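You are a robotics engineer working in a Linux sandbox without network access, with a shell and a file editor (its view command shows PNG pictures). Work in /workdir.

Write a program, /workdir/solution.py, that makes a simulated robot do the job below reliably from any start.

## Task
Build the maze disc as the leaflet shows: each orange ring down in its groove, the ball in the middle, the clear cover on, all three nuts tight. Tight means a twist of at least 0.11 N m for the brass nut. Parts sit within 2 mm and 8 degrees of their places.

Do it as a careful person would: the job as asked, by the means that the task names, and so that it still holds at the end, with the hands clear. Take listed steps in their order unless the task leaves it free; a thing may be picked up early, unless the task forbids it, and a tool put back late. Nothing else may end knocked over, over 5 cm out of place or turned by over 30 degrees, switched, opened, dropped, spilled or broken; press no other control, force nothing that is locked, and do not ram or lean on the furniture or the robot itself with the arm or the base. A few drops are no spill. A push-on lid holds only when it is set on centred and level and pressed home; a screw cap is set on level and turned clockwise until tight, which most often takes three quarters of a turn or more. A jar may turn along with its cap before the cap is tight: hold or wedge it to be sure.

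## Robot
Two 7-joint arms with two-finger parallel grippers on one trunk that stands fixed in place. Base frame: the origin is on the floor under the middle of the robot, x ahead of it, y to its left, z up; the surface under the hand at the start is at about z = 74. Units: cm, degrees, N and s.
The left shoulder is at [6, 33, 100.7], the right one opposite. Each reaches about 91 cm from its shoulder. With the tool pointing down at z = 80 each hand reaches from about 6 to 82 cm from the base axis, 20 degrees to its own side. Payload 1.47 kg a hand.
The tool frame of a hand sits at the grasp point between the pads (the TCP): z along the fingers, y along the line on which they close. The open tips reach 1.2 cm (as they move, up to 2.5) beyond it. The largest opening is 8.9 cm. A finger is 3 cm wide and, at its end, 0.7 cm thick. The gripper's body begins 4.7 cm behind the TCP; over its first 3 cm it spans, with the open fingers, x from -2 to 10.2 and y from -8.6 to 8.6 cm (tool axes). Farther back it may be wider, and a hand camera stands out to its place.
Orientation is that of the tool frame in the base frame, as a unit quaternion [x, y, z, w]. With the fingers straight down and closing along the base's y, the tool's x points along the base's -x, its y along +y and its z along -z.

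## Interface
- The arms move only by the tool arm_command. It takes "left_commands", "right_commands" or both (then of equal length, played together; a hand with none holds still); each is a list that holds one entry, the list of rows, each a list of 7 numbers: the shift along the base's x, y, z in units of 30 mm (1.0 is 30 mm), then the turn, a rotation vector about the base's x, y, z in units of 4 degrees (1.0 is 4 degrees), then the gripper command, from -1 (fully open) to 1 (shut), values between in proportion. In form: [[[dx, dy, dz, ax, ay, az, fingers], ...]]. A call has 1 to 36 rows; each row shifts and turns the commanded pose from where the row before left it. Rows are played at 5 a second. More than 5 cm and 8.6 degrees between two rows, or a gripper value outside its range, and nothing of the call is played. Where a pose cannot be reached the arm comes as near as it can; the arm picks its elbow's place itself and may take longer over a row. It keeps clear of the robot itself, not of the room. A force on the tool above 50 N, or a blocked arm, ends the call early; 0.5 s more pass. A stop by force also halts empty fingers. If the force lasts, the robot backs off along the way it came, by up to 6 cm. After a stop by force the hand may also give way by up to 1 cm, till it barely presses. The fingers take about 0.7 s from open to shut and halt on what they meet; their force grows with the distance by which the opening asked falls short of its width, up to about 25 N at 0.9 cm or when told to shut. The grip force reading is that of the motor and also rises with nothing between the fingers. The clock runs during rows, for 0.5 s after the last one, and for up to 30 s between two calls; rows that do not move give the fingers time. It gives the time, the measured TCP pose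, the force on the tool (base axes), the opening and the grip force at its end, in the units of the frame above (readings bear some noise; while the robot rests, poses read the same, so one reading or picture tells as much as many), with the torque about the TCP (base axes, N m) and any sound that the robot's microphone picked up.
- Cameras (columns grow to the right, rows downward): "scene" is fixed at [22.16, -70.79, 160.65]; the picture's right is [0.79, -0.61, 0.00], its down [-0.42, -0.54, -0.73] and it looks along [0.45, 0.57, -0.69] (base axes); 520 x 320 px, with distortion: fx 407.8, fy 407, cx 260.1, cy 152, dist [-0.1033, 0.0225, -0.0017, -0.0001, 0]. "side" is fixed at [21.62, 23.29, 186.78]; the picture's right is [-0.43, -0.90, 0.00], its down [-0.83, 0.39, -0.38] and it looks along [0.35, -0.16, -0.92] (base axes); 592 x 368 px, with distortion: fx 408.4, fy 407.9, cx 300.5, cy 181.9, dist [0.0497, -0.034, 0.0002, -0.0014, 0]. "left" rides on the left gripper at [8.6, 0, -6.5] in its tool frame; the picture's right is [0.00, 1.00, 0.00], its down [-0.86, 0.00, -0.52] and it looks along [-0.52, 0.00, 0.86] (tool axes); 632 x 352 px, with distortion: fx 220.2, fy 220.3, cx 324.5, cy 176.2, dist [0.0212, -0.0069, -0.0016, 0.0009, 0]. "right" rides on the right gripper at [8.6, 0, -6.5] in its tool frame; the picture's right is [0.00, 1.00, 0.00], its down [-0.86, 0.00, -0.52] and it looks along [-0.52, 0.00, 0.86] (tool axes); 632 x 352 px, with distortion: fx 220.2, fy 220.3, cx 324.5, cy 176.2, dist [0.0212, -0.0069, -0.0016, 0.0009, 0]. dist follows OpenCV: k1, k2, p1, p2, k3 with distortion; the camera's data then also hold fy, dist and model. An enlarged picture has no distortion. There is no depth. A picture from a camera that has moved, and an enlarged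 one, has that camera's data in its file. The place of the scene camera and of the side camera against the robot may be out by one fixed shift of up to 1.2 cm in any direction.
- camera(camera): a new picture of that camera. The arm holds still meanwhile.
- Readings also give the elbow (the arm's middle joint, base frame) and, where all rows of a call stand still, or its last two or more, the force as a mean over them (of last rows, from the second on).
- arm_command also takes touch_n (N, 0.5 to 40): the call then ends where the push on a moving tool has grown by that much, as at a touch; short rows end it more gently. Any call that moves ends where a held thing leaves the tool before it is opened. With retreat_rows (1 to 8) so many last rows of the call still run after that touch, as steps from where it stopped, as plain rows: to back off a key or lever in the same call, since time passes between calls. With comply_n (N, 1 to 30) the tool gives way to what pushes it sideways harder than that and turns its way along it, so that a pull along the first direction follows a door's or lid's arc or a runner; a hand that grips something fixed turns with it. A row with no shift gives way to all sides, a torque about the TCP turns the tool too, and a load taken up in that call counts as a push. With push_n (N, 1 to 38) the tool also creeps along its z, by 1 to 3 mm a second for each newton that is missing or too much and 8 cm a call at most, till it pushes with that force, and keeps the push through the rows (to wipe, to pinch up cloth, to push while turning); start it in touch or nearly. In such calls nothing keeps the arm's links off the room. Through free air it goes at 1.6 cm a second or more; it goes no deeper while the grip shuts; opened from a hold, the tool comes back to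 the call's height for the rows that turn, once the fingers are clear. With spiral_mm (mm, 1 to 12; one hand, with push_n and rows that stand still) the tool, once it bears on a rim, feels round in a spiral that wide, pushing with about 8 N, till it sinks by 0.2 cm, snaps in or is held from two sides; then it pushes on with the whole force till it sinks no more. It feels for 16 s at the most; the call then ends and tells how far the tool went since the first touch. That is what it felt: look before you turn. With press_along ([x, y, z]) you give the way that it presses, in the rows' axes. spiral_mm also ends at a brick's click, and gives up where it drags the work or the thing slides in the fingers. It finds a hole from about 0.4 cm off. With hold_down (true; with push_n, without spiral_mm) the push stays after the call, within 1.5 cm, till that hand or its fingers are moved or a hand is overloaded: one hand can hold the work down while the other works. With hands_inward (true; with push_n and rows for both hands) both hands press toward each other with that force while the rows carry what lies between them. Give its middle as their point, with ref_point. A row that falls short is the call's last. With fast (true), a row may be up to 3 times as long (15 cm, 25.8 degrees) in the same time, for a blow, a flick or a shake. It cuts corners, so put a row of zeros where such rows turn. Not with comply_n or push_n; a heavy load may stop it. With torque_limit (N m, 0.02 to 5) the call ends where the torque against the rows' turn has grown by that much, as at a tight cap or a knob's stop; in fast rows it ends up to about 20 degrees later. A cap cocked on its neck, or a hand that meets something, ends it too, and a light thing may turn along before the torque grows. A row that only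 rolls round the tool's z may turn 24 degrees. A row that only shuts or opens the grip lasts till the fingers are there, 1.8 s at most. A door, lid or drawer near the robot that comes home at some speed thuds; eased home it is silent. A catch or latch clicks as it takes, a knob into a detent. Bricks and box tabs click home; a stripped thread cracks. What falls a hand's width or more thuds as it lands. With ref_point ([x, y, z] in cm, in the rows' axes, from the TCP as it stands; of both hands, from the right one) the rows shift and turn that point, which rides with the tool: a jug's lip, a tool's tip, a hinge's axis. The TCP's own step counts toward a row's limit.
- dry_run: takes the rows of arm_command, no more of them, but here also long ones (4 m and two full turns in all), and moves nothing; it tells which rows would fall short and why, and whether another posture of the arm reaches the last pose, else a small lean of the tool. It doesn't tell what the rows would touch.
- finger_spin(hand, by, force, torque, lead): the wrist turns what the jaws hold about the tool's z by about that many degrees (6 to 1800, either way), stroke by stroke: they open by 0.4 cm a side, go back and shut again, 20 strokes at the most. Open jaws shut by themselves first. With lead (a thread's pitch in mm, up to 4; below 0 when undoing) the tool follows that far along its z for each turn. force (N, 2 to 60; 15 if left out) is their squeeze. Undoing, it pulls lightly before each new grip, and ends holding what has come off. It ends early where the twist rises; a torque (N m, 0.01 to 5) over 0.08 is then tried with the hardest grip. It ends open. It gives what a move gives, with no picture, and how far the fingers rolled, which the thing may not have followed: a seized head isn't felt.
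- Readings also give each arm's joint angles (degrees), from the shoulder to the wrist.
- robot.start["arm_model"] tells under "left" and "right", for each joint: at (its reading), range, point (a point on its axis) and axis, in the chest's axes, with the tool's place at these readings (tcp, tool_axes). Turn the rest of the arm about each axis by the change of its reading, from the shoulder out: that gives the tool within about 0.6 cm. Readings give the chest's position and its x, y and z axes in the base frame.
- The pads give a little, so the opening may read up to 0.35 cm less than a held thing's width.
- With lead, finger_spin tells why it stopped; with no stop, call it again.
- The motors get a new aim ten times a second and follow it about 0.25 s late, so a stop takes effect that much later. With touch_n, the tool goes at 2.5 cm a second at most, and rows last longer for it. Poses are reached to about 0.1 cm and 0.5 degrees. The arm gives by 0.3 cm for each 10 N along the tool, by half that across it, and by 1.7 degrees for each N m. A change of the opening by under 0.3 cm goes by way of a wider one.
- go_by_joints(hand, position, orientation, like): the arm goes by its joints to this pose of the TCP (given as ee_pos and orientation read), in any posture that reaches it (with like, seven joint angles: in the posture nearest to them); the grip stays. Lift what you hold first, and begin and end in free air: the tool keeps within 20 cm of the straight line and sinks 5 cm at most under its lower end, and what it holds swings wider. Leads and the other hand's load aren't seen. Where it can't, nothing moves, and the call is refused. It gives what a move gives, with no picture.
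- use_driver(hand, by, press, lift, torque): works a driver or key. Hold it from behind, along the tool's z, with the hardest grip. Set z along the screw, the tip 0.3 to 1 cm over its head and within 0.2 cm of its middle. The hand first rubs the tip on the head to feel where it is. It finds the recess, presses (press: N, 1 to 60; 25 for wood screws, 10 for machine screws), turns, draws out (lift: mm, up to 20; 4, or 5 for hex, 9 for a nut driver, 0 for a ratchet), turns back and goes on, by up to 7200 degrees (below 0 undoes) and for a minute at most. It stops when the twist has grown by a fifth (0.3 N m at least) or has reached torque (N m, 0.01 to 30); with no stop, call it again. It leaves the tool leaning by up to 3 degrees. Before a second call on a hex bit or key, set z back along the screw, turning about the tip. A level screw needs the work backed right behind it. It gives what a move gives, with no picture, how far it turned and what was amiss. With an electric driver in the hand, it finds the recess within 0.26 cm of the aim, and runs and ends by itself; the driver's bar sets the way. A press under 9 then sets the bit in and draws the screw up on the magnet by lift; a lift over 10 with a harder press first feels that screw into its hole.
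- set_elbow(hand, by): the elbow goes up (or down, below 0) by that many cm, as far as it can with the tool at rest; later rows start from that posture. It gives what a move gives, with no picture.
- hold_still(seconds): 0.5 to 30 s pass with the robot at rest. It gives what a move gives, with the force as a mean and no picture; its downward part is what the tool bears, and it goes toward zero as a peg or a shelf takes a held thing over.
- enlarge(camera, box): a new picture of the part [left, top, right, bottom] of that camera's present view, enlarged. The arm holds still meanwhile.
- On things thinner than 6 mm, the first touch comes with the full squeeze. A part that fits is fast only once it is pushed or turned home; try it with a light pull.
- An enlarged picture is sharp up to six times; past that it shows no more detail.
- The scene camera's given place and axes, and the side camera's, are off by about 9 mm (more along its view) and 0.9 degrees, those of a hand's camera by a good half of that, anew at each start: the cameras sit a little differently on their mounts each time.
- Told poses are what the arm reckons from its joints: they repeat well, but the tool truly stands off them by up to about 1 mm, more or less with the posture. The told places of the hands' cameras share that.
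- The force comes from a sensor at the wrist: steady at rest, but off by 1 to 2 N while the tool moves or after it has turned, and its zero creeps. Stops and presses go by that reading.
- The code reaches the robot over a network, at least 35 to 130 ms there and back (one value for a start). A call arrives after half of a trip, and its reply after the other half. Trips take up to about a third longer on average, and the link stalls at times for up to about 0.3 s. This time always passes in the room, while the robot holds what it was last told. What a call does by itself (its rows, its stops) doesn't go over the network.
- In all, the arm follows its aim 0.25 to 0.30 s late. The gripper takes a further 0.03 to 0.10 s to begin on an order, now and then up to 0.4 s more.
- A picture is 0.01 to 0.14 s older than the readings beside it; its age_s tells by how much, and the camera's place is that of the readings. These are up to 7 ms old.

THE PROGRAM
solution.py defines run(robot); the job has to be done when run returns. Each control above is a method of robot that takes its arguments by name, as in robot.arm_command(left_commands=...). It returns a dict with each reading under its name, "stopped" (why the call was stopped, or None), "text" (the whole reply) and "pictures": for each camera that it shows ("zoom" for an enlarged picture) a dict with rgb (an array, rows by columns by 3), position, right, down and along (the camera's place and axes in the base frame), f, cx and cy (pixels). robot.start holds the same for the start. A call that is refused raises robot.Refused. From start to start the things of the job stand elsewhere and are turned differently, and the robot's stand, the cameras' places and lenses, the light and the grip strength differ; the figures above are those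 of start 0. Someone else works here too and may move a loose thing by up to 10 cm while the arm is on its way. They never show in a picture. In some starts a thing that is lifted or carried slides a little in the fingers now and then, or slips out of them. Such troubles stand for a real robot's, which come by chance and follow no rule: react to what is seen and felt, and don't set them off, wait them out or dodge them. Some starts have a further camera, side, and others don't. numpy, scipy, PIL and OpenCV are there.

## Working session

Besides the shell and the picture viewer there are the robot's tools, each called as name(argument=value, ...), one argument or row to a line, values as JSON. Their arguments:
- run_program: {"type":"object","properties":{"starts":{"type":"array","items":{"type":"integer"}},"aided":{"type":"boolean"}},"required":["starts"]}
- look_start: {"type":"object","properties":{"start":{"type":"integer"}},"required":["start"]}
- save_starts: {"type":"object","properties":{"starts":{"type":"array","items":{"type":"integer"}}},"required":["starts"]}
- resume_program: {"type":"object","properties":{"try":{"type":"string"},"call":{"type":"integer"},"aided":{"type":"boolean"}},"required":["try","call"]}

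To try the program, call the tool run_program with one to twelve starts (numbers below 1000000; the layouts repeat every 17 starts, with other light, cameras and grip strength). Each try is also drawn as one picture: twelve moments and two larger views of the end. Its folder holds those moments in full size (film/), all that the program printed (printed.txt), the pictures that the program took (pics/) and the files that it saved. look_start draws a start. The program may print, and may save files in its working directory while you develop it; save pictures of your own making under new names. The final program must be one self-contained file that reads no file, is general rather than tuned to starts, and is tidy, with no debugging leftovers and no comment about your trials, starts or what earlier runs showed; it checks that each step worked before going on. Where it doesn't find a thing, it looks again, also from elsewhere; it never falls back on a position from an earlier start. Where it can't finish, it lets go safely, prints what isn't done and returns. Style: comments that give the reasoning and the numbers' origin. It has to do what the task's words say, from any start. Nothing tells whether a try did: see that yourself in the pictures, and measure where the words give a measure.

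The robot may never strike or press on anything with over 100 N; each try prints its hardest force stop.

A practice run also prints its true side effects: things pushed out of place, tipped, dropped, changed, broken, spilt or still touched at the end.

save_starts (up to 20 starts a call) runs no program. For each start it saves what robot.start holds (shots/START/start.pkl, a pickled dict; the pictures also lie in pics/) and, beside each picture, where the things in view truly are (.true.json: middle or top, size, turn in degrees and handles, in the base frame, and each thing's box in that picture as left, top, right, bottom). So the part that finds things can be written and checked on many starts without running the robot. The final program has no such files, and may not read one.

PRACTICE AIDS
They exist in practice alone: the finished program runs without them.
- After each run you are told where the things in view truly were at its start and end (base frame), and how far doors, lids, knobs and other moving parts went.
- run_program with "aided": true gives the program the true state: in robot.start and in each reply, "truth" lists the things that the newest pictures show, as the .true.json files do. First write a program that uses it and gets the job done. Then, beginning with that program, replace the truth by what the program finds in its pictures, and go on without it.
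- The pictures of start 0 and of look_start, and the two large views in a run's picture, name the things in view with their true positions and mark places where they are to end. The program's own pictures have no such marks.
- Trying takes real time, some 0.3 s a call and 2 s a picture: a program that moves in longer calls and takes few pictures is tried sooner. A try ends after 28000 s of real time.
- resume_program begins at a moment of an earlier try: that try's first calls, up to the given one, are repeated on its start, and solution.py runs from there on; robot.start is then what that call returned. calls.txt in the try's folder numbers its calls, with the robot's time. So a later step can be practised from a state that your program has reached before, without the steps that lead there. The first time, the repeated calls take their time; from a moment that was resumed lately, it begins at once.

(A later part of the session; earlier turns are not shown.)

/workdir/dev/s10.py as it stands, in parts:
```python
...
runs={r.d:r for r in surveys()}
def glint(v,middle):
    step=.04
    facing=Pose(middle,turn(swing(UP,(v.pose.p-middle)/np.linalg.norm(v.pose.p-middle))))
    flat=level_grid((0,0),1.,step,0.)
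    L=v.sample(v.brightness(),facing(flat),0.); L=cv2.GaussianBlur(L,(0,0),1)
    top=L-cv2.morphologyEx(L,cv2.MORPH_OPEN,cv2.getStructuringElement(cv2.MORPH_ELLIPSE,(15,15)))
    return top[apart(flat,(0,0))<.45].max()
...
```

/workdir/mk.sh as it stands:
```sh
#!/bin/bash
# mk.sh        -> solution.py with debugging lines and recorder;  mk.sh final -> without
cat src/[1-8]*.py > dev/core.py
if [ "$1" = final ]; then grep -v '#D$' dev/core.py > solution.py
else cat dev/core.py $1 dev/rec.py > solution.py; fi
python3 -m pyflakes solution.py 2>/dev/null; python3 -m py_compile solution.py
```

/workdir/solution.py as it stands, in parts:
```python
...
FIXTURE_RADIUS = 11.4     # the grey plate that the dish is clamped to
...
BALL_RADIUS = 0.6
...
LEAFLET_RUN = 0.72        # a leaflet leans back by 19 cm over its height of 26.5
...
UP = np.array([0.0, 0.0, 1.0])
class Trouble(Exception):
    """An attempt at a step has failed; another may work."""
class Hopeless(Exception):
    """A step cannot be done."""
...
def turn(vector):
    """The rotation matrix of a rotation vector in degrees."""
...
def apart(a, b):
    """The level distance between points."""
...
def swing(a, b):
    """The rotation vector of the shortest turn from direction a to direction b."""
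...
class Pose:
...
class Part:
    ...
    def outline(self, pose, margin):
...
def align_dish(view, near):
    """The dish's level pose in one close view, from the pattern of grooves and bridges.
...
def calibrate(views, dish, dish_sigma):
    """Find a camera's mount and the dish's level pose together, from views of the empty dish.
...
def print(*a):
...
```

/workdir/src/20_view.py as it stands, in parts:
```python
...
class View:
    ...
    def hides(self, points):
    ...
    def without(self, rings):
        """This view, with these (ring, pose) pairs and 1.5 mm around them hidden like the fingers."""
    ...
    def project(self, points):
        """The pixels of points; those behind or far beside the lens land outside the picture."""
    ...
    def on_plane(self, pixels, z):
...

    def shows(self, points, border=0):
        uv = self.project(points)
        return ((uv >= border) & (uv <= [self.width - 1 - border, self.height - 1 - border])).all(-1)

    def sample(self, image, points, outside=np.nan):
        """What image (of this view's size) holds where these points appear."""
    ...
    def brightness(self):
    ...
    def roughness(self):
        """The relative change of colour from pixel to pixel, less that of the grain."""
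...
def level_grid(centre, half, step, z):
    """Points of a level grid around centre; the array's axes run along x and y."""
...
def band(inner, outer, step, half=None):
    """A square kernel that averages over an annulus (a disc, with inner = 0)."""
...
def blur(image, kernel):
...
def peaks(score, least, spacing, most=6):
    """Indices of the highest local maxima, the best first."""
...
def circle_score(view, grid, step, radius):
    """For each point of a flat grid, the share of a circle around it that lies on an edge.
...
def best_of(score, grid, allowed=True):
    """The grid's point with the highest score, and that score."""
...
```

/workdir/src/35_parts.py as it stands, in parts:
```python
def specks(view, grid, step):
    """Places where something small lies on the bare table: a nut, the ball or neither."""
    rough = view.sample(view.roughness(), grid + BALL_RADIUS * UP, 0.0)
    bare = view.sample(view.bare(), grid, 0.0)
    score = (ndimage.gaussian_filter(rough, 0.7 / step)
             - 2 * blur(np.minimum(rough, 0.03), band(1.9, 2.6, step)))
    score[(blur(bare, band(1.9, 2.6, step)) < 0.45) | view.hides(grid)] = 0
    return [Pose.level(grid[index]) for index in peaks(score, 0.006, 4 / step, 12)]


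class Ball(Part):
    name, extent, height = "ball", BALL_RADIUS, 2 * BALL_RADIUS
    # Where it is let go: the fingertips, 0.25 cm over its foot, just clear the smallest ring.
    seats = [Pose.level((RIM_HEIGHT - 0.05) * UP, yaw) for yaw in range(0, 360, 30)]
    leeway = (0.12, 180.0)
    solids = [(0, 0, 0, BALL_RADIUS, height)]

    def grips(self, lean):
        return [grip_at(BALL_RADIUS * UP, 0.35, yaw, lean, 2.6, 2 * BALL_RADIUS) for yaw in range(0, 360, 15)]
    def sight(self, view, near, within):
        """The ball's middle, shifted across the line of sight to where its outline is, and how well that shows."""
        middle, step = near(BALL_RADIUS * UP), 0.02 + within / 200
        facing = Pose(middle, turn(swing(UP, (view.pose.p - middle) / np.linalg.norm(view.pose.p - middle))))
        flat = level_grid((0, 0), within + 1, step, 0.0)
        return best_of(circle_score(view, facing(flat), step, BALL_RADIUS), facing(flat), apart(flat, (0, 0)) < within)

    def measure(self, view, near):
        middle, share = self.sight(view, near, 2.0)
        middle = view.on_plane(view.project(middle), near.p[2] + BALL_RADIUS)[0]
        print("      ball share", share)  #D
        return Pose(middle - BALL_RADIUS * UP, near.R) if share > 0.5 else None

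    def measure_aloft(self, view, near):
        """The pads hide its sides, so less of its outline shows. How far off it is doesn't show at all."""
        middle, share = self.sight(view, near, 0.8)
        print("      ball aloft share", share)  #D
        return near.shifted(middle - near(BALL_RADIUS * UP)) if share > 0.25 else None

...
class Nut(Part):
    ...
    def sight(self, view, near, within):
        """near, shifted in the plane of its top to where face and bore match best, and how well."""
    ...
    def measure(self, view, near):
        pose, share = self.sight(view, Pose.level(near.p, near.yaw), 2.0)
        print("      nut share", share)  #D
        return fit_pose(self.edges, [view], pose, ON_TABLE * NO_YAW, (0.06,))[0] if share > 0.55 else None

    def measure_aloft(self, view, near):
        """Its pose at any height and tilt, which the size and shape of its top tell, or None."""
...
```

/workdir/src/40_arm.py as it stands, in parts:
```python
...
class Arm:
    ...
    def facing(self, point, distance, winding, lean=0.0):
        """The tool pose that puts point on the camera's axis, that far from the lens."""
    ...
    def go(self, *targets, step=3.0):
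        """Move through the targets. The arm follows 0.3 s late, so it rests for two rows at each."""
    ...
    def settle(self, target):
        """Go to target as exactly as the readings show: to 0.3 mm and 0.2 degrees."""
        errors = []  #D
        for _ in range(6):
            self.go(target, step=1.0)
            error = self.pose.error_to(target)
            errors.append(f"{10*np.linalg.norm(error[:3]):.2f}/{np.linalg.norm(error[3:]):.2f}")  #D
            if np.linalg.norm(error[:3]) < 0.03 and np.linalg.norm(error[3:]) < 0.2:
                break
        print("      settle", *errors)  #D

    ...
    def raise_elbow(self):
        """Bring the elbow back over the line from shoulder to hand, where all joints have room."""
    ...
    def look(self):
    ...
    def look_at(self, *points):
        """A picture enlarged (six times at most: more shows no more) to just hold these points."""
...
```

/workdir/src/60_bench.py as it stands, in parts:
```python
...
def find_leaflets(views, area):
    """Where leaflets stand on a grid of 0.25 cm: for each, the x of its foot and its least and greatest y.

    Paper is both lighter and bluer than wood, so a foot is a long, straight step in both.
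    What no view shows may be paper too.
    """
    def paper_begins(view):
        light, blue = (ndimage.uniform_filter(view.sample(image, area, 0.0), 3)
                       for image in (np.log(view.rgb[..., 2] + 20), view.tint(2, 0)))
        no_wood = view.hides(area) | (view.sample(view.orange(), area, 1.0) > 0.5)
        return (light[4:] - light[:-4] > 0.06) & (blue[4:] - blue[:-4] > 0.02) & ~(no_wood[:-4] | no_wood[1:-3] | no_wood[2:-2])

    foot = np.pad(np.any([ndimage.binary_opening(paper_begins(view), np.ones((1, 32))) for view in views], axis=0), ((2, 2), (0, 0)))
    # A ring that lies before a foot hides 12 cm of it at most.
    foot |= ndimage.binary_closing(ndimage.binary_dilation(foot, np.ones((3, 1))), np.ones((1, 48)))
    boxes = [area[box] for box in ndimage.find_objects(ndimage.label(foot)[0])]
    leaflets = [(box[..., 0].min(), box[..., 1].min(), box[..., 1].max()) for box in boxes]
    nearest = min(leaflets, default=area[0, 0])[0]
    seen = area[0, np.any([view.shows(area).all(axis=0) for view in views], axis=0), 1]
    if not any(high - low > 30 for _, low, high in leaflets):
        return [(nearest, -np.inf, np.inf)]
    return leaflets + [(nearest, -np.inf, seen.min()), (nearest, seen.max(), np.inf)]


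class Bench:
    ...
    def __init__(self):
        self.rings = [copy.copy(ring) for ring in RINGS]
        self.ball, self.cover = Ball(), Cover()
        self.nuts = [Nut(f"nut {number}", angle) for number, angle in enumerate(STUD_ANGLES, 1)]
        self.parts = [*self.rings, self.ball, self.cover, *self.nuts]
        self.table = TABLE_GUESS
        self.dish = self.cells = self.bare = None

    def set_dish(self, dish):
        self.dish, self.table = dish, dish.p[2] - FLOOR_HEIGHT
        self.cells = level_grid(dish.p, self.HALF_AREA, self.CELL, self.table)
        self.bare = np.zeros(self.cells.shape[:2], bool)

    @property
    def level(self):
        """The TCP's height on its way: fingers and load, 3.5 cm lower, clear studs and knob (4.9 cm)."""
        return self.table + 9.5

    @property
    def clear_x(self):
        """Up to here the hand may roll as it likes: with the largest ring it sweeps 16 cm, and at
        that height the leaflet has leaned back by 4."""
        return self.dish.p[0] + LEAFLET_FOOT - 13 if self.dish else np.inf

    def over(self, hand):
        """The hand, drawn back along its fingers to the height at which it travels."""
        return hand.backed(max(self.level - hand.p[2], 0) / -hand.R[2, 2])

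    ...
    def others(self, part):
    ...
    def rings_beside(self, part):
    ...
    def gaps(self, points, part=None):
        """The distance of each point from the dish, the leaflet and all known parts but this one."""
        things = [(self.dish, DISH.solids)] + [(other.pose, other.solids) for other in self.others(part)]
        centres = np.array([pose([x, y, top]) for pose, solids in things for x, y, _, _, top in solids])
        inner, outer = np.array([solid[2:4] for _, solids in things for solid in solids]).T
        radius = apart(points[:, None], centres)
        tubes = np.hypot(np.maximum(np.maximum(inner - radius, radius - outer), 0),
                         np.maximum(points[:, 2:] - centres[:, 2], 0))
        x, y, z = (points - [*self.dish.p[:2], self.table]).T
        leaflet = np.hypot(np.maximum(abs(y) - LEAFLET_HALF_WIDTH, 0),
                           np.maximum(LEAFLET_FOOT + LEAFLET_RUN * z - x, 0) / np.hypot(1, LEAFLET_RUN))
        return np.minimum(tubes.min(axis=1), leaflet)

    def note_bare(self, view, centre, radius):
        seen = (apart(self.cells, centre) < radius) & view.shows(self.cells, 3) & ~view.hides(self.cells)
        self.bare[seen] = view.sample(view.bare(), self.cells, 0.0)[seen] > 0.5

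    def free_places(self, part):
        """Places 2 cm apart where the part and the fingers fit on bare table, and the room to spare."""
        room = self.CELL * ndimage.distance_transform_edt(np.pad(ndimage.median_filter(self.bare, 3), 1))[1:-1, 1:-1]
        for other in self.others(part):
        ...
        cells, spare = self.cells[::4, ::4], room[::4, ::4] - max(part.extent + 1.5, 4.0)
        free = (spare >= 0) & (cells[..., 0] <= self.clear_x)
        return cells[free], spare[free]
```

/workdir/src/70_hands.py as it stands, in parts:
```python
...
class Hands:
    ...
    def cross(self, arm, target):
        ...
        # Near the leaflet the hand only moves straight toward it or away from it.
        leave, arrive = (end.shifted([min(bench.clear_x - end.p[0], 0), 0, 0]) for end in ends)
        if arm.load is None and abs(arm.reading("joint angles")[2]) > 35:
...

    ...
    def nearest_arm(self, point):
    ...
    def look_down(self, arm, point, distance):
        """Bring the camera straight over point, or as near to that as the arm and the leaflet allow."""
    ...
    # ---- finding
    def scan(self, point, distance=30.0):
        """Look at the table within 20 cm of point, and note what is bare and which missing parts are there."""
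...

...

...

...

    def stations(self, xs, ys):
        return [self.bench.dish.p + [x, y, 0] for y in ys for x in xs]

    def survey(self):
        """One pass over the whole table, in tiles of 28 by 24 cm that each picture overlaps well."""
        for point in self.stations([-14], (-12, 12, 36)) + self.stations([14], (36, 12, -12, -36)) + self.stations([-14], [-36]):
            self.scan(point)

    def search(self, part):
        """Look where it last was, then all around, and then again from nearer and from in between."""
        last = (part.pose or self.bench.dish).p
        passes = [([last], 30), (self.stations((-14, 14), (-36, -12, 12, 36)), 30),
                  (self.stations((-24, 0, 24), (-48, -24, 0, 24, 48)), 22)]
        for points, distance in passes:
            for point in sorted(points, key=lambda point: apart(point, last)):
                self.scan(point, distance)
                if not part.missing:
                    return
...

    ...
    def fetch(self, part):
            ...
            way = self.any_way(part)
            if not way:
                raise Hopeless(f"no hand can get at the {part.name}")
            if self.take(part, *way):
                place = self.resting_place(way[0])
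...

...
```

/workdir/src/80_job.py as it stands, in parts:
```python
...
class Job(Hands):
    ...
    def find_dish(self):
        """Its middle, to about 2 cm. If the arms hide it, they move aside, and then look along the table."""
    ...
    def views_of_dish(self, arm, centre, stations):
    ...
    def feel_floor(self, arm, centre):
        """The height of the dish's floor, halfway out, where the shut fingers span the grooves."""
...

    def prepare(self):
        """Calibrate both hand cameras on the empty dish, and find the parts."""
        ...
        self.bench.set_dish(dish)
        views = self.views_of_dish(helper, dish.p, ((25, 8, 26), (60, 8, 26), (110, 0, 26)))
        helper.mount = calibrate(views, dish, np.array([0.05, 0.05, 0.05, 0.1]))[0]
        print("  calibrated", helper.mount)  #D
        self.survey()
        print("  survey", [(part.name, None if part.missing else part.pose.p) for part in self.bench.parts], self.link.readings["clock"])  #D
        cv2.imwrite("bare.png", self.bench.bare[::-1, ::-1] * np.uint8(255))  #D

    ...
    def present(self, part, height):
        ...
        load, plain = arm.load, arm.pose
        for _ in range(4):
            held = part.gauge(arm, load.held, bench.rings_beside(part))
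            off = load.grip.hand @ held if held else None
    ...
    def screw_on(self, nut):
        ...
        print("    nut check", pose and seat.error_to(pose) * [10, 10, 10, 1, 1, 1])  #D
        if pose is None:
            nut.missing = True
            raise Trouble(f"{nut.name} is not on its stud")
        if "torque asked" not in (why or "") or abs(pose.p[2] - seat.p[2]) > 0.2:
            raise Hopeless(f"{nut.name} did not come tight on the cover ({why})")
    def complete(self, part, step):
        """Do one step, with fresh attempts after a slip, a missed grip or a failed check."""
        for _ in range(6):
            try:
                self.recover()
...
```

```bash
cd /workdir && python3 - <<'EOF'
def sub(p,*pairs):
    s=open(p).read()
    for a,b in pairs:
        if isinstance(a,tuple):
            i=s.index(a[0]); j=s.index(a[1],i); s=s[:i]+b+s[j:]
        else:
            assert a in s,(p,a); s=s.replace(a,b)
    open(p,'w').write(s)
open('dev/ed.py','w').write('''def sub(p,*pairs):
    p='/workdir/src/'+p; s=open(p).read()
    for a,b in pairs:
        if isinstance(a,tuple):
            i=s.index(a[0]); j=s.index(a[1],i) if a[1] else len(s); s=s[:i]+b+s[j:]
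        else:
            assert s.count(a)==1,(p,s.count(a),a); s=s.replace(a,b)
    open(p,'w').write(s)
''')
sub('src/35_parts.py',(('def specks','class Ball'),'''def specks(view, grid, step, allowed, lonely):
    """Places where something small lies (a nut, the ball or neither), with that share of bare table around it."""
    rough, width = view.sample(view.roughness(), grid + BALL_RADIUS * UP, 0.0), 0.7 / step
    xx, xy, yy = (width ** 2 * ndimage.gaussian_filter(rough, width, order=order) for order in ((2, 0), (1, 1), (0, 2)))
    # The lesser curvature: it is 0 along an edge, 0.012 on a faint ball and 0.07 on a nut.
    spot = -(xx + yy) / 2 - np.hypot((xx - yy) / 2, xy)
    seen, near = view.shows(grid, 3) & ~view.hides(grid), band(1.9, 2.6, step)
    bare = blur(view.sample(view.bare(), grid, 0.0) * seen, near) / (blur(seen, near) + 1e-3)
    found = [index for index in peaks(spot * (seen & allowed), 0.008, 3 / step, 60) if bare[index] >= lonely]
    return [Pose.level(grid[index]) for index in sorted(found, key=lambda index: -bare[index])[:12]]


'''),
(('    def measure(self, view, near):\n        middle, share','    def measure_aloft(self, view, near):\n        """The pads hide'),'''    def glint(self, view, middle):
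        """How far its brightest small spot outshines what is around: over 100 on polished steel, under 50 on plastic."""
        flat = level_grid((0, 0), 1.0, 0.04, 0.0)
        light = cv2.GaussianBlur(view.sample(view.brightness(), view.facing(middle)(flat), 0.0), (0, 0), 1)
        spots = cv2.morphologyEx(light, cv2.MORPH_TOPHAT, cv2.getStructuringElement(cv2.MORPH_ELLIPSE, (15, 15)))
        return spots[apart(flat, (0, 0)) < 0.45].max()

    def measure(self, view, near):
        middle, share = self.sight(view, near, 2.0)
        middle = view.on_plane(view.project(middle), near.p[2] + BALL_RADIUS)[0]
        print("      ball share", share, self.glint(view, middle))  #D
        return Pose(middle - BALL_RADIUS * UP, near.R) if share > 0.55 and self.glint(view, middle) > 80 else None

'''),
(('        middle, step = near(BALL_RADIUS','    def glint'),'''        facing, step = view.facing(near(BALL_RADIUS * UP)), 0.02 + within / 200
        flat = level_grid((0, 0), within + 1, step, 0.0)
        return best_of(circle_score(view, facing(flat), step, BALL_RADIUS), facing(flat), apart(flat, (0, 0)) < within)

'''),
('(0.06,))[0] if share > 0.55','(0.06,))[0] if share > 0.68'))
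sub('src/20_view.py',('    def shows(self, points','''    def facing(self, point):
        """A frame at that point whose z runs to the lens."""
        return Pose(point, turn(swing(UP, (self.pose.p - point) / np.linalg.norm(self.pose.p - point))))

    def shows(self, points'''))
sub('src/60_bench.py',
('self.dish = self.cells = self.bare = None','self.dish = self.cells = self.bare = None\n        self.leaflets = []'),
('''        self.bare = np.zeros(self.cells.shape[:2], bool)
''','''        self.bare = np.zeros(self.cells.shape[:2], bool)
        self.note_leaflets([])

    def note_leaflets(self, views):
        """They stand somewhere in the 16 cm behind the dish's plate."""
        self.leaflets = find_leaflets(views, level_grid(self.dish.p + [20, 0, 0], (8, 70), 0.25, self.table))
'''),
(('    @property\n    def clear_x','    def over('),'''    def clear_x(self, z):
        """Up to this x a hand with its TCP at height z may roll as it likes. With the largest ring it sweeps 16 cm."""
        return min(self.leaflets, default=[np.inf])[0] + LEAFLET_RUN * (z - self.table - 4) - 16

'''),
(('        x, y, z = (points - ','    def note_bare'),'''        x, y, z = points.T
        leaflets = [np.hypot(np.maximum(np.maximum(low - y, y - high), 0),
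                             np.maximum(foot + LEAFLET_RUN * (z - self.table) - x, 0) / np.hypot(1, LEAFLET_RUN))
                    for foot, low, high in self.leaflets]
        return np.min([tubes.min(axis=1), *leaflets], axis=0)

'''),
('cells[..., 0] <= self.clear_x)','cells[..., 0] <= self.clear_x(self.level) + 3)'),
('''    foot = np.pad(np.any([ndimage.binary_opening(paper_begins(view), np.ones((1, 32))) for view in views], axis=0), ((2, 2), (0, 0)))
''','''    foot = np.zeros(area.shape[:2], bool)
    for view in views:
        foot[2:-2] |= ndimage.binary_opening(paper_begins(view), np.ones((1, 32)))
'''),
(('    nearest = min(leaflets','    return leaflets +'),'''    if not any(high - low > 30 for _, low, high in leaflets):
        return [(area[0, 0, 0], -np.inf, np.inf)]
    nearest, seen = min(leaflets)[0], area[0, np.any([view.shows(area).all(axis=0) for view in views], axis=0), 1]
'''))
sub('src/70_hands.py',
('min(bench.clear_x - end.p[0], 0)','min(bench.clear_x(end.p[2]) - end.p[0], 0)'),
(('    def scan(self, point','    def stations('),'''    def scan(self, point, distance=30.0, lonely=0.8):
        """Look at the table within 20 cm of point, and note what is bare and which missing parts are there."""
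        bench, arm, step = self.bench, self.nearest_arm(point), 0.15
        self.look_down(arm, np.r_[point[:2], bench.table], distance)
        view = arm.look()
        bench.note_bare(view, point, 28)
        grid = level_grid(point, 30, step, bench.table)

        def in_tile(places):
            return (abs(places - point)[..., :2] < 20).all(-1) & (abs(places - bench.dish.p)[..., :2] < bench.HALF_AREA).all(-1)

        for part in (*bench.rings, bench.cover):
            for pose in part.spot(view, grid, step) if part.missing else []:
                if part.missing and in_tile(pose.p):
                    self.identify(arm, [part], pose)
        for pose in specks(view, grid, step, in_tile(grid) & (apart(grid, bench.dish.p) > FIXTURE_RADIUS), lonely):
            small = [part for part in (*bench.nuts, bench.ball) if part.missing]
            if small and all(apart(pose.p, other.pose.p) > 1.5 for other in (*bench.nuts, bench.ball) if not other.missing):
                self.identify(arm, small, pose)
        return view

    def identify(self, arm, parts, near):
        """Take a close look at near, and note if one of these parts lies there. Any missing nut stands for all."""
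        view = arm.look_at(parts[0].outline(near, 2.5)).without(self.bench.rings_beside(None))
        for part in {type(part): part for part in reversed(parts)}.values():
            pose = part.measure(view, near)
            print("    identify", part.name, near.p, pose and (pose.p, round(pose.yaw, 1), round(pose.tilt, 1)))  #D
            if pose and not any(other in self.bench.nuts and apart(other.pose.p, pose.p) < 1.2 for other in self.bench.others(part)):
                part.pose, part.missing = pose, False
                return

'''),
(('        for point in self.stations([-14], (-12','    def search'),'''        points = self.stations([-14], (-12, 12, 36)) + self.stations([14], (36, 12, -12, -36)) + self.stations([-14], [-36])
        self.bench.note_leaflets([self.scan(point) for point in points])

'''),
('''        passes = [([last], 30), (self.stations((-14, 14), (-36, -12, 12, 36)), 30),
                  (self.stations((-24, 0, 24), (-48, -24, 0, 24, 48)), 22)]
        for points, distance in passes:''','''        passes = [([last], 30, 0.4), (self.stations((-14, 14), (-36, -12, 12, 36)), 30, 0.6),
                  (self.stations((-24, 0, 24), (-48, -24, 0, 24, 48)), 22, 0.3)]
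        for points, distance, lonely in passes:'''),
('self.scan(point, distance)\n','self.scan(point, distance, lonely)\n'),
('''            if not way:
                raise Hopeless(f"no hand can get at the {part.name}")''','''            if not way:
                part.missing = True
                raise Trouble(f"no hand can get at the {part.name}")'''),
('''        if pose is None:
            part.missing = True
            return False''','''        if pose is None:
            part.missing = True
            part.failed_grips += (planned,)
            return False'''))
sub('src/40_arm.py',('''        """Go to target as exactly as the readings show: to 0.3 mm and 0.2 degrees."""''','''        """Go to target as exactly as the arm can: it scatters by about 0.5 mm and 0.3 degrees."""'''),
('for _ in range(6):\n            self.go(target, step=1.0)','for _ in range(4):\n            self.go(target, step=1.0)'),
('< 0.03 and np.linalg.norm(error[3:]) < 0.2','< 0.05 and np.linalg.norm(error[3:]) < 0.3'))
sub('src/80_job.py',(('    def prepare(self):','        views = self.views_of_dish(helper'),'''    def calibrate_builder(self, centre):
        """Returns the dish's pose as the builder's calibrated camera has it."""
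        arm = self.builder
        # Four rolls tell the camera's shift from the dish's; two leans tell its height from its pitch.
        views = self.views_of_dish(arm, centre, ((25, 0, 21), (110, 0, 21), (200, 0, 21), (290, 0, 21),
                                                 (180, -20, 21), (25, 15, 22)))
        centre = np.r_[align_dish(views[0], centre).p[:2], centre[2]]
        centre[2] = self.feel_floor(arm, centre)
        arm.mount, dish, share = calibrate(views, Pose.level(centre), np.array([3, 3, 0.02, 30]))
        print("  calibrated", arm.side, arm.mount, dish.p, dish.yaw, share)  #D
        if share < 0.7:
            raise Hopeless("the dish's grooves cannot be made out")
        return dish

    def prepare(self):
        """Calibrate both hand cameras on the empty dish, and find the parts."""
        dish = Pose.level(self.find_dish())
        for arm in self.arms:
            arm.raise_elbow()
        # The farthest stud is only just within reach, so the exact place decides which arm builds.
        for _ in self.arms:
            if self.builder is not self.nearest_arm(dish.p):
                self.builder = self.nearest_arm(dish.p)
                dish = self.calibrate_builder(dish.p)
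        self.bench.set_dish(dish)
        helper = next(arm for arm in self.arms if arm is not self.builder)
'''),
('print("  calibrated", helper.mount)','print("  calibrated", helper.side, helper.mount)'),
('''        cv2.imwrite("bare.png", self.bench.bare[::-1, ::-1] * np.uint8(255))  #D''','''        print("  leaflets", np.array(self.bench.leaflets).round().tolist())  #D'''))
EOF
./mk.sh && grep -n "LEAFLET_\|clear_x" solution.py | head -20
```

```text
47:LEAFLET_RUN = 0.72        # a leaflet leans back by 19 cm over its height of 26.5
1201:    def clear_x(self, z):
1203:        return min(self.leaflets, default=[np.inf])[0] + LEAFLET_RUN * (z - self.table - 4) - 16
1234:                             np.maximum(foot + LEAFLET_RUN * (z - self.table) - x, 0) / np.hypot(1, LEAFLET_RUN))
1248:        free = (spare >= 0) & (cells[..., 0] <= self.clear_x(self.level) + 3)
1286:        leave, arrive = (end.shifted([min(bench.clear_x(end.p[2]) - end.p[0], 0), 0, 0]) for end in ends)
```

run_program(
  starts=[51,52,53,54,55,56,57,58,59,60,61,62],
)

```text
start 51: the program ran to its end; ended at 920 s after 481 calls; force stops 0; side effects: none; picture: runs/013_start51/film.png
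truly, at the start (base frame, cm): smallest maze ring middle [38.8, -2.4, 74.9], turned 154.0 degrees; small maze ring middle [73.7, 38.8, 74.9], turned -110.0 degrees; large maze ring middle [72.8, -37.9, 74.9], turned -28.0 degrees; largest maze ring middle [52.2, -23.5, 74.9], turned -21.0 degrees; clear cover middle [50.4, 28.2, 76.1], turned -4.0 degrees; brass nut middle [76.6, 27.7, 74.7], turned 146.0 degrees; brass nut middle [66.0, 14.9, 74.7], turned 161.0 degrees; brass nut middle [73.5, 9.0, 74.7], turned 151.0 degrees; cover rest middle [55.0, 27.0, 74.6], turned -91.0 degrees; maze dish middle [60.5, 2.0, 76.4], turned -90.0 degrees; ball holder middle [73.5, -14.0, 74.6], turned -90.0 degrees
truly, at the end (base frame, cm): smallest maze ring middle [60.1, 1.9, 76.0], turned -89.0 degrees; small maze ring middle [60.5, 1.9, 76.0], turned -91.0 degrees; large maze ring middle [60.5, 2.4, 76.0], turned -90.0 degrees; largest maze ring middle [60.6, 2.0, 76.0], turned -90.0 degrees; steel ball middle [47.1, -8.3, 74.6], turned 116.0 degrees; clear cover middle [50.4, 28.2, 76.1], turned -4.0 degrees; brass nut middle [76.6, 27.7, 74.7], turned 146.0 degrees; brass nut middle [66.0, 14.9, 74.7], turned 161.0 degrees; brass nut middle [73.5, 9.0, 74.7], turned 151.0 degrees; tower pole middle [55.0, 70.0, 76.9], turned -90.0 degrees; lamp module middle [56.0, 60.0, 76.1], turned -90.0 degrees; lamp module middle [67.0, 59.0, 76.1], turned -90.0 degrees; tower lid middle [67.0, 69.5, 74.8], turned -90.0 degrees

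start 52: the program ran to its end; ended at 862 s after 461 calls; force stops 0; side effects: none; picture: runs/013_start52/film.png
truly, at the start (base frame, cm): smallest maze ring middle [55.3, -42.2, 74.9], turned -139.0 degrees; small maze ring middle [72.0, 31.0, 74.9], turned -57.0 degrees; large maze ring middle [83.4, -28.1, 74.9], turned 177.0 degrees; largest maze ring middle [51.5, -19.7, 74.9], turned 89.0 degrees; steel ball middle [69.3, -18.2, 74.6], turned -160.0 degrees; clear cover middle [52.0, 28.1, 76.1], turned 100.0 degrees; brass nut middle [47.2, -2.1, 74.7], turned -66.0 degrees; brass nut middle [85.7, 31.7, 74.7], turned -101.0 degrees; brass nut middle [73.1, 45.7, 74.7], turned 92.0 degrees; maze dish middle [60.5, 2.0, 76.4], turned -90.0 degrees; cover rest middle [56.4, 26.4, 74.6], turned -101.0 degrees
truly, at the end (base frame, cm): smallest maze ring middle [60.0, 1.8, 76.1], turned -89.0 degrees; small maze ring middle [60.0, 2.9, 77.1], turned -94.0 degrees; large maze ring middle [60.5, 2.4, 76.0], turned -90.0 degrees; largest maze ring middle [60.5, 1.8, 76.4], turned -89.0 degrees; steel ball middle [48.5, -10.1, 74.6], turned -146.0 degrees; clear cover middle [52.0, 28.1, 76.1], turned 100.0 degrees; brass nut middle [47.2, -2.1, 74.7], turned -66.0 degrees; brass nut middle [85.7, 31.7, 74.7], turned -101.0 degrees; brass nut middle [73.1, 45.7, 74.7], turned 92.0 degrees; tower pole middle [55.0, 70.0, 76.9], turned -90.0 degrees; lamp module middle [56.0, 60.0, 76.1], turned -90.0 degrees; lamp module middle [67.0, 59.0, 76.1], turned -90.0 degrees; tower lid middle [67.0, 69.5, 74.8], turned -90.0 degrees

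start 53: the program ran to its end; ended at 942 s after 510 calls; force stops 0; side effects: none; picture: runs/013_start53/film.png
truly, at the start (base frame, cm): smallest maze ring middle [72.4, -11.7, 74.9], turned 87.0 degrees; small maze ring middle [84.2, 63.3, 74.9], turned -116.0 degrees; large maze ring middle [76.2, -23.7, 74.9], turned -75.0 degrees; largest maze ring middle [46.5, -6.6, 74.9], turned 129.0 degrees; steel ball middle [45.5, 12.9, 74.6], turned 35.0 degrees; clear cover middle [54.3, 44.2, 76.1], turned 161.0 degrees; brass nut middle [71.9, 48.4, 74.7], turned -61.0 degrees; brass nut middle [72.8, 62.0, 74.7], turned 83.0 degrees; brass nut middle [70.9, 37.7, 74.7], turned -164.0 degrees; cover rest middle [55.9, 45.8, 74.6], turned -99.0 degrees; maze dish middle [60.5, 17.0, 76.4], turned -90.0 degrees; ball holder middle [73.5, 1.0, 74.6], turned -90.0 degrees
truly, at the end (base frame, cm): smallest maze ring middle [60.0, 16.8, 76.0], turned -90.0 degrees; small maze ring middle [60.5, 16.9, 76.0], turned -91.0 degrees; large maze ring middle [60.5, 17.4, 76.0], turned -90.0 degrees; largest maze ring middle [60.4, 17.0, 76.4], turned -91.0 degrees; steel ball middle [45.7, 12.7, 74.6], turned 35.0 degrees; clear cover middle [54.3, 44.2, 76.1], turned 161.0 degrees; brass nut middle [71.9, 48.4, 74.7], turned -61.0 degrees; brass nut middle [72.8, 62.0, 74.7], turned 83.0 degrees; brass nut middle [70.9, 37.7, 74.7], turned -164.0 degrees; lamp module middle [56.0, 75.0, 76.1], turned -90.0 degrees; tower pole middle [55.0, 85.0, 76.9], turned -90.0 degrees; cover rest middle [55.9, 45.8, 74.6], turned -99.0 degrees; lamp module middle [67.0, 74.0, 76.1], turned -90.0 degrees; tower lid middle [67.0, 84.5, 74.8], turned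 -90.0 degrees; peg carrier middle [40.5, -100.0, 78.5], turned -90.0 degrees; pallet plate middle [55.5, -100.0, 76.7], turned -90.0 degrees

start 54: the program ran to its end; ended at 1120 s after 580 calls; force stops 0; side effects: none; picture: runs/013_start54/film.png
truly, at the start (base frame, cm): smallest maze ring middle [42.7, -33.7, 74.9], turned 126.0 degrees; small maze ring middle [71.7, 29.0, 74.9], turned -77.0 degrees; large maze ring middle [68.0, -39.3, 74.9], turned 98.0 degrees; largest maze ring middle [43.9, -19.2, 74.9], turned -78.0 degrees; steel ball middle [74.3, -4.5, 74.6], turned -175.0 degrees; clear cover middle [45.9, 31.3, 75.9], turned -68.0 degrees; brass nut middle [74.7, 41.4, 74.7], turned -150.0 degrees; brass nut middle [86.5, 30.3, 74.7], turned 128.0 degrees; brass nut middle [66.5, 17.5, 74.7], turned 125.0 degrees; tower pole middle [55.0, 70.0, 76.9], turned -90.0 degrees; lamp module middle [56.0, 60.0, 76.1], turned -90.0 degrees; lamp module middle [67.0, 59.0, 76.1], turned -90.0 degrees; tower lid middle [67.0, 69.5, 74.8], turned -90.0 degrees; maze dish middle [60.5, 2.0, 76.4], turned -90.0 degrees
truly, at the end (base frame, cm): smallest maze ring middle [60.0, 1.9, 76.0], turned -90.0 degrees; small maze ring middle [60.5, 2.0, 76.0], turned -90.0 degrees; large maze ring middle [60.5, 2.5, 76.0], turned -90.0 degrees; largest maze ring middle [60.6, 2.1, 76.0], turned -90.0 degrees; steel ball middle [46.9, -8.1, 74.6], turned -165.0 degrees; clear cover middle [45.9, 31.3, 75.9], turned -68.0 degrees; brass nut middle [74.7, 41.4, 74.7], turned -150.0 degrees; brass nut middle [86.5, 30.3, 74.7], turned 128.0 degrees; brass nut middle [66.5, 17.5, 74.7], turned 125.0 degrees; tower pole middle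 [55.0, 70.0, 76.9], turned -90.0 degrees; lamp module middle [56.0, 60.0, 76.1], turned -90.0 degrees; lamp module middle [67.0, 59.0, 76.1], turned -90.0 degrees; tower lid middle [67.0, 69.5, 74.8], turned -90.0 degrees

start 55: the program ran to its end; ended at 1016 s after 563 calls; force stops 0; side effects: none; picture: runs/013_start55/film.png
truly, at the start (base frame, cm): smallest maze ring middle [65.2, -31.5, 74.9], turned -142.0 degrees; small maze ring middle [89.2, 35.3, 74.9], turned -16.0 degrees; large maze ring middle [85.2, -29.0, 74.9], turned 136.0 degrees; largest maze ring middle [49.3, -28.8, 74.9], turned -62.0 degrees; steel ball middle [72.9, -7.3, 74.6], turned -151.0 degrees; clear cover middle [47.7, 24.4, 76.0], turned 1.0 degrees; brass nut middle [64.7, 16.8, 74.7], turned -70.0 degrees; brass nut middle [70.5, 20.2, 74.7], turned -43.0 degrees; brass nut middle [62.8, 35.9, 74.7], turned -88.0 degrees; cover rest middle [55.7, 25.6, 74.6], turned -88.0 degrees; maze dish middle [60.5, 2.0, 76.4], turned -90.0 degrees
truly, at the end (base frame, cm): smallest maze ring middle [60.0, 1.9, 76.0], turned -89.0 degrees; small maze ring middle [60.4, 1.9, 76.0], turned -91.0 degrees; large maze ring middle [60.4, 0.9, 76.4], turned -92.0 degrees; largest maze ring middle [60.6, 2.0, 76.2], turned -91.0 degrees; steel ball middle [44.6, -6.3, 74.6], turned -137.0 degrees; clear cover middle [47.7, 24.4, 76.0], turned 1.0 degrees; brass nut middle [64.7, 16.8, 74.7], turned -70.0 degrees; brass nut middle [70.5, 20.2, 74.7], turned -43.0 degrees; brass nut middle [62.8, 35.9, 74.7], turned -88.0 degrees; tower pole middle [55.0, 70.0, 76.9], turned -90.0 degrees; lamp module middle [56.0, 60.0, 76.1], turned -90.0 degrees;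 lamp module middle [67.0, 59.0, 76.1], turned -90.0 degrees; tower lid middle [67.0, 69.5, 74.8], turned -90.0 degrees

start 56: the program ran to its end; ended at 887 s after 465 calls; force stops 0; side effects: none; picture: runs/013_start56/film.png
truly, at the start (base frame, cm): smallest maze ring middle [54.4, -19.6, 74.9], turned -78.0 degrees; small maze ring middle [83.2, 46.4, 74.9], turned 179.0 degrees; large maze ring middle [70.2, -26.5, 74.9], turned -82.0 degrees; largest maze ring middle [43.3, -7.2, 74.9], turned -90.0 degrees; steel ball middle [73.9, 16.4, 74.6], turned 1.0 degrees; clear cover middle [46.4, 39.1, 75.8], turned 49.0 degrees; brass nut middle [71.2, 27.6, 74.7], turned -13.0 degrees; brass nut middle [72.2, 35.6, 74.7], turned -33.0 degrees; brass nut middle [67.8, 41.5, 74.7], turned -38.0 degrees; lamp module middle [56.0, 70.0, 76.1], turned -90.0 degrees; tower pole middle [55.0, 80.0, 76.9], turned -90.0 degrees; maze dish middle [60.5, 12.0, 76.4], turned -90.0 degrees; ball holder middle [73.5, -4.0, 74.6], turned -90.0 degrees; cover rest middle [56.1, 39.8, 74.6], turned -82.0 degrees; lamp module middle [67.0, 69.0, 76.1], turned -90.0 degrees
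truly, at the end (base frame, cm): smallest maze ring middle [60.0, 11.8, 76.0], turned -90.0 degrees; small maze ring middle [60.4, 11.9, 76.0], turned -90.0 degrees; large maze ring middle [60.5, 12.3, 76.0], turned -90.0 degrees; largest maze ring middle [60.6, 12.0, 76.0], turned -90.0 degrees; steel ball middle [73.7, 16.5, 74.6], turned 2.0 degrees; clear cover middle [46.4, 39.1, 75.8], turned 49.0 degrees; brass nut middle [71.2, 27.6, 74.7], turned -13.0 degrees; brass nut middle [72.2, 35.6, 74.7], turned -33.0 degrees; brass nut middle [67.8, 41.5, 74.7], turned -38.0 degrees; lamp module middle [56.0, 70.0, 76.1], turned -90.0 degrees; tower pole middle [55.0, 80.0, 76.9], turned -90.0 degrees; lamp module middle [67.0, 69.0, 76.1], turned -90.0 degrees; cover rest middle [56.1, 39.8, 74.6], turned -82.0 degrees; tower lid middle [67.0, 79.5, 74.8], turned -90.0 degrees

start 57: the program ran to its end; ended at 780 s after 424 calls; force stops 0; side effects: none; picture: runs/013_start57/film.png
truly, at the start (base frame, cm): smallest maze ring middle [55.4, -28.6, 74.9], turned 71.0 degrees; small maze ring middle [85.8, 57.8, 74.9], turned -109.0 degrees; large maze ring middle [73.5, -18.6, 74.9], turned -1.0 degrees; largest maze ring middle [43.7, -9.1, 74.9], turned 168.0 degrees; steel ball middle [55.5, -1.0, 74.6], turned 166.0 degrees; clear cover middle [50.5, 36.6, 75.8], turned -92.0 degrees; brass nut middle [75.5, 30.8, 74.7], turned -119.0 degrees; brass nut middle [70.5, 40.6, 74.7], turned 5.0 degrees; brass nut middle [80.6, 35.7, 74.7], turned -62.0 degrees; lamp module middle [56.0, 70.0, 76.1], turned -90.0 degrees; tower pole middle [55.0, 80.0, 76.9], turned -90.0 degrees; maze dish middle [60.5, 12.0, 76.4], turned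 -90.0 degrees
truly, at the end (base frame, cm): smallest maze ring middle [60.0, 11.8, 76.0], turned -90.0 degrees; small maze ring middle [60.5, 11.8, 76.0], turned -91.0 degrees; large maze ring middle [60.5, 12.3, 76.0], turned -90.0 degrees; largest maze ring middle [60.6, 12.0, 76.0], turned -90.0 degrees; steel ball middle [55.5, -0.9, 74.6], turned 167.0 degrees; clear cover middle [50.5, 36.6, 75.8], turned -92.0 degrees; brass nut middle [75.5, 30.8, 74.7], turned -119.0 degrees; brass nut middle [70.5, 40.6, 74.7], turned 5.0 degrees; brass nut middle [80.6, 35.7, 74.7], turned -62.0 degrees; lamp module middle [56.0, 70.0, 76.1], turned -90.0 degrees; tower pole middle [55.0, 80.0, 76.9], turned -90.0 degrees; lamp module middle [67.0, 69.0, 76.1], turned -90.0 degrees; tower lid middle [67.0, 79.5, 74.8], turned -90.0 degrees

start 58: the program ran to its end; ended at 908 s after 458 calls; force stops 0; side effects: none; picture: runs/013_start58/film.png
truly, at the start (base frame, cm): smallest maze ring middle [42.4, -28.7, 74.9], turned 6.0 degrees; small maze ring middle [84.1, 58.2, 74.9], turned -87.0 degrees; large maze ring middle [80.0, -24.3, 74.9], turned -95.0 degrees; largest maze ring middle [49.5, -11.7, 74.9], turned 141.0 degrees; steel ball middle [75.1, 19.1, 74.6], turned -61.0 degrees; clear cover middle [48.3, 42.7, 76.1], turned 139.0 degrees; brass nut middle [45.6, 9.3, 74.7], turned -38.0 degrees; brass nut middle [75.0, 37.9, 74.7], turned -144.0 degrees; brass nut middle [67.4, 37.0, 74.7], turned 104.0 degrees; lamp module middle [56.0, 70.0, 76.1], turned -90.0 degrees; tower pole middle [55.0, 80.0, 76.9], turned -90.0 degrees; ball holder middle [73.5, -4.0, 74.6], turned -90.0 degrees; maze dish middle [60.5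, 12.0, 76.4], turned -90.0 degrees
truly, at the end (base frame, cm): smallest maze ring middle [60.0, 11.8, 76.0], turned -89.0 degrees; small maze ring middle [60.4, 11.9, 76.0], turned -91.0 degrees; large maze ring middle [60.5, 12.4, 76.0], turned -89.0 degrees; largest maze ring middle [60.6, 12.0, 76.0], turned -90.0 degrees; steel ball middle [75.0, 19.2, 74.6], turned -62.0 degrees; clear cover middle [48.3, 42.7, 76.1], turned 139.0 degrees; brass nut middle [45.6, 9.3, 74.7], turned -38.0 degrees; brass nut middle [75.0, 37.9, 74.7], turned -144.0 degrees; brass nut middle [67.4, 37.0, 74.7], turned 104.0 degrees; lamp module middle [56.0, 70.0, 76.1], turned -90.0 degrees; tower pole middle [55.0, 80.0, 76.9], turned -90.0 degrees; lamp module middle [67.0, 69.0, 76.1], turned -90.0 degrees; tower lid middle [67.0, 79.5, 74.8], turned -90.0 degrees; cover rest middle [52.8, 35.2, 74.6], turned -99.0 degrees

start 59: the program ran to its end; ended at 866 s after 473 calls; force stops 0; side effects: none; picture: runs/013_start59/film.png
truly, at the start (base frame, cm): smallest maze ring middle [60.3, -30.2, 74.9], turned -53.0 degrees; small maze ring middle [74.4, 47.8, 74.9], turned 94.0 degrees; large maze ring middle [84.0, -25.2, 74.9], turned -157.0 degrees; largest maze ring middle [56.3, -11.2, 74.9], turned -74.0 degrees; steel ball middle [68.2, -9.3, 74.6], turned -169.0 degrees; clear cover middle [54.4, 42.8, 76.1], turned 21.0 degrees; brass nut middle [70.6, 36.5, 74.7], turned -110.0 degrees; brass nut middle [83.0, 50.0, 74.7], turned -147.0 degrees; brass nut middle [76.1, 37.7, 74.7], turned -153.0 degrees; lamp module middle [61.0, 75.0, 76.1], turned -90.0 degrees; cover rest middle [56.4, 45.1, 74.6], turned -64.0 degrees
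truly, at the end (base frame, cm): smallest maze ring middle [65.0, 16.8, 76.1], turned -89.0 degrees; small maze ring middle [65.9, 17.2, 77.1], turned -93.0 degrees; large maze ring middle [65.5, 17.4, 76.0], turned -90.0 degrees; largest maze ring middle [65.6, 17.0, 76.0], turned -90.0 degrees; steel ball middle [49.8, -3.6, 74.6], turned -154.0 degrees; clear cover middle [54.4, 42.8, 76.1], turned 21.0 degrees; brass nut middle [70.6, 36.5, 74.7], turned -110.0 degrees; brass nut middle [83.0, 50.0, 74.7], turned -147.0 degrees; brass nut middle [76.1, 37.7, 74.7], turned -153.0 degrees; lamp module middle [61.0, 75.0, 76.1], turned -90.0 degrees; cover rest middle [56.4, 45.1, 74.6], turned -64.0 degrees; tower pole middle [60.0, 85.0, 76.9], turned -90.0 degrees; lamp module middle [72.0, 74.0, 76.1], turned -90.0 degrees; peg carrier middle [45.5, -100.0, 78.5], turned -90.0 degrees

start 60: the program ran to its end; ended at 906 s after 494 calls; force stops 0; side effects: none; picture: runs/013_start60/film.png
truly, at the start (base frame, cm): smallest maze ring middle [54.2, -32.8, 74.9], turned -61.0 degrees; small maze ring middle [73.9, 52.1, 74.9], turned -117.0 degrees; large maze ring middle [75.6, -23.3, 74.9], turned -89.0 degrees; largest maze ring middle [50.7, -13.3, 74.9], turned -63.0 degrees; steel ball middle [55.1, -25.9, 74.6], turned -139.0 degrees; clear cover middle [44.3, 37.7, 76.1], turned 8.0 degrees; brass nut middle [63.4, 26.3, 74.7], turned -69.0 degrees; brass nut middle [44.9, 12.2, 74.7], turned -64.0 degrees; brass nut middle [76.7, 38.0, 74.7], turned 109.0 degrees; maze dish middle [60.5, 12.0, 76.4], turned -90.0 degrees; cover rest middle [48.9, 37.3, 74.6], turned -89.0 degrees; ball holder middle [73.5, -4.0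, 74.6], turned -90.0 degrees
truly, at the end (base frame, cm): smallest maze ring middle [60.0, 11.9, 76.0], turned -88.0 degrees; small maze ring middle [60.5, 12.0, 76.0], turned -91.0 degrees; large maze ring middle [60.5, 12.5, 76.0], turned -90.0 degrees; largest maze ring middle [60.6, 12.1, 76.0], turned -90.0 degrees; steel ball middle [46.5, -6.2, 74.6], turned -112.0 degrees; clear cover middle [44.3, 37.7, 76.1], turned 8.0 degrees; brass nut middle [63.4, 26.3, 74.7], turned -69.0 degrees; brass nut middle [44.9, 12.2, 74.7], turned -64.0 degrees; brass nut middle [76.7, 38.0, 74.7], turned 109.0 degrees; lamp module middle [56.0, 70.0, 76.1], turned -90.0 degrees; tower pole middle [55.0, 80.0, 76.9], turned -90.0 degrees; lamp module middle [67.0, 69.0, 76.1], turned -90.0 degrees; cover rest middle [48.9, 37.3, 74.6], turned -89.0 degrees; tower lid middle [67.0, 79.5, 74.8], turned -90.0 degrees

start 61: the program ran to its end; ended at 904 s after 496 calls; force stops 0; side effects: none; picture: runs/013_start61/film.png
truly, at the start (base frame, cm): smallest maze ring middle [70.1, -35.2, 74.9], turned 165.0 degrees; small maze ring middle [79.2, 47.1, 74.9], turned 25.0 degrees; large maze ring middle [56.2, -42.0, 74.9], turned -117.0 degrees; largest maze ring middle [58.6, -20.7, 74.9], turned -55.0 degrees; steel ball middle [74.2, -24.2, 74.6], turned 126.0 degrees; clear cover middle [55.8, 28.7, 76.1], turned 105.0 degrees; brass nut middle [75.4, 31.9, 74.7], turned -153.0 degrees; brass nut middle [72.3, 16.2, 74.7], turned -54.0 degrees; brass nut middle [43.6, 11.1, 74.7], turned -20.0 degrees; maze dish middle [60.5, 2.0, 76.4], turned -90.0 degrees; cover rest middle [60.6, 23.9, 74.6], turned -94.0 degrees; ball holder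 middle [73.5, -14.0, 74.6], turned -90.0 degrees; leaflet middle [89.7, 5.9, 87.3], turned -89.0 degrees
truly, at the end (base frame, cm): smallest maze ring middle [60.1, 1.9, 76.0], turned -89.0 degrees; small maze ring middle [60.5, 1.9, 76.0], turned -91.0 degrees; large maze ring middle [60.5, 2.4, 76.0], turned -89.0 degrees; largest maze ring middle [60.6, 2.0, 76.2], turned -92.0 degrees; steel ball middle [46.9, -8.4, 74.6], turned 150.0 degrees; clear cover middle [55.8, 28.7, 76.1], turned 105.0 degrees; brass nut middle [75.4, 31.9, 74.7], turned -153.0 degrees; brass nut middle [43.6, 11.1, 74.7], turned -20.0 degrees; tower pole middle [55.0, 70.0, 76.9], turned -90.0 degrees; lamp module middle [56.0, 60.0, 76.1], turned -90.0 degrees; lamp module middle [67.0, 59.0, 76.1], turned -90.0 degrees; tower lid middle [67.0, 69.5, 74.8], turned -90.0 degrees

start 62: the program ran to its end; ended at 1063 s after 591 calls; force stops 0; side effects: none; picture: runs/013_start62/film.png
truly, at the start (base frame, cm): smallest maze ring middle [52.6, -41.7, 74.9], turned -169.0 degrees; small maze ring middle [72.8, 36.6, 74.9], turned 8.0 degrees; large maze ring middle [73.5, -40.2, 74.9], turned -66.0 degrees; largest maze ring middle [54.0, -21.5, 74.9], turned -158.0 degrees; steel ball middle [49.3, -35.3, 74.6], turned 41.0 degrees; clear cover middle [51.0, 32.3, 75.9], turned -16.0 degrees; brass nut middle [74.2, 12.1, 74.7], turned 137.0 degrees; brass nut middle [72.3, 18.4, 74.7], turned -124.0 degrees; brass nut middle [84.2, 32.1, 74.7], turned -164.0 degrees; maze dish middle [60.5, 2.0, 76.4], turned -90.0 degrees; cover rest middle [58.3, 26.5, 74.6], turned -115.0 degrees; ball holder middle [73.5, -14.0, 74.6], turned -90.0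 degrees
truly, at the end (base frame, cm): smallest maze ring middle [60.0, 1.9, 76.0], turned -90.0 degrees; small maze ring middle [60.5, 1.9, 76.0], turned -90.0 degrees; large maze ring middle [60.5, 2.4, 76.0], turned -90.0 degrees; largest maze ring middle [60.6, 2.0, 76.0], turned -89.0 degrees; steel ball middle [44.9, -7.9, 74.6], turned 78.0 degrees; clear cover middle [51.0, 32.3, 75.9], turned -16.0 degrees; brass nut middle [74.2, 12.1, 74.7], turned 137.0 degrees; brass nut middle [72.3, 18.4, 74.7], turned -124.0 degrees; brass nut middle [84.2, 32.1, 74.7], turned -164.0 degrees; lamp module middle [56.0, 60.0, 76.1], turned -90.0 degrees; lamp module middle [67.0, 59.0, 76.1], turned -90.0 degrees; tower lid middle [67.0, 69.5, 74.8], turned -90.0 degrees
```

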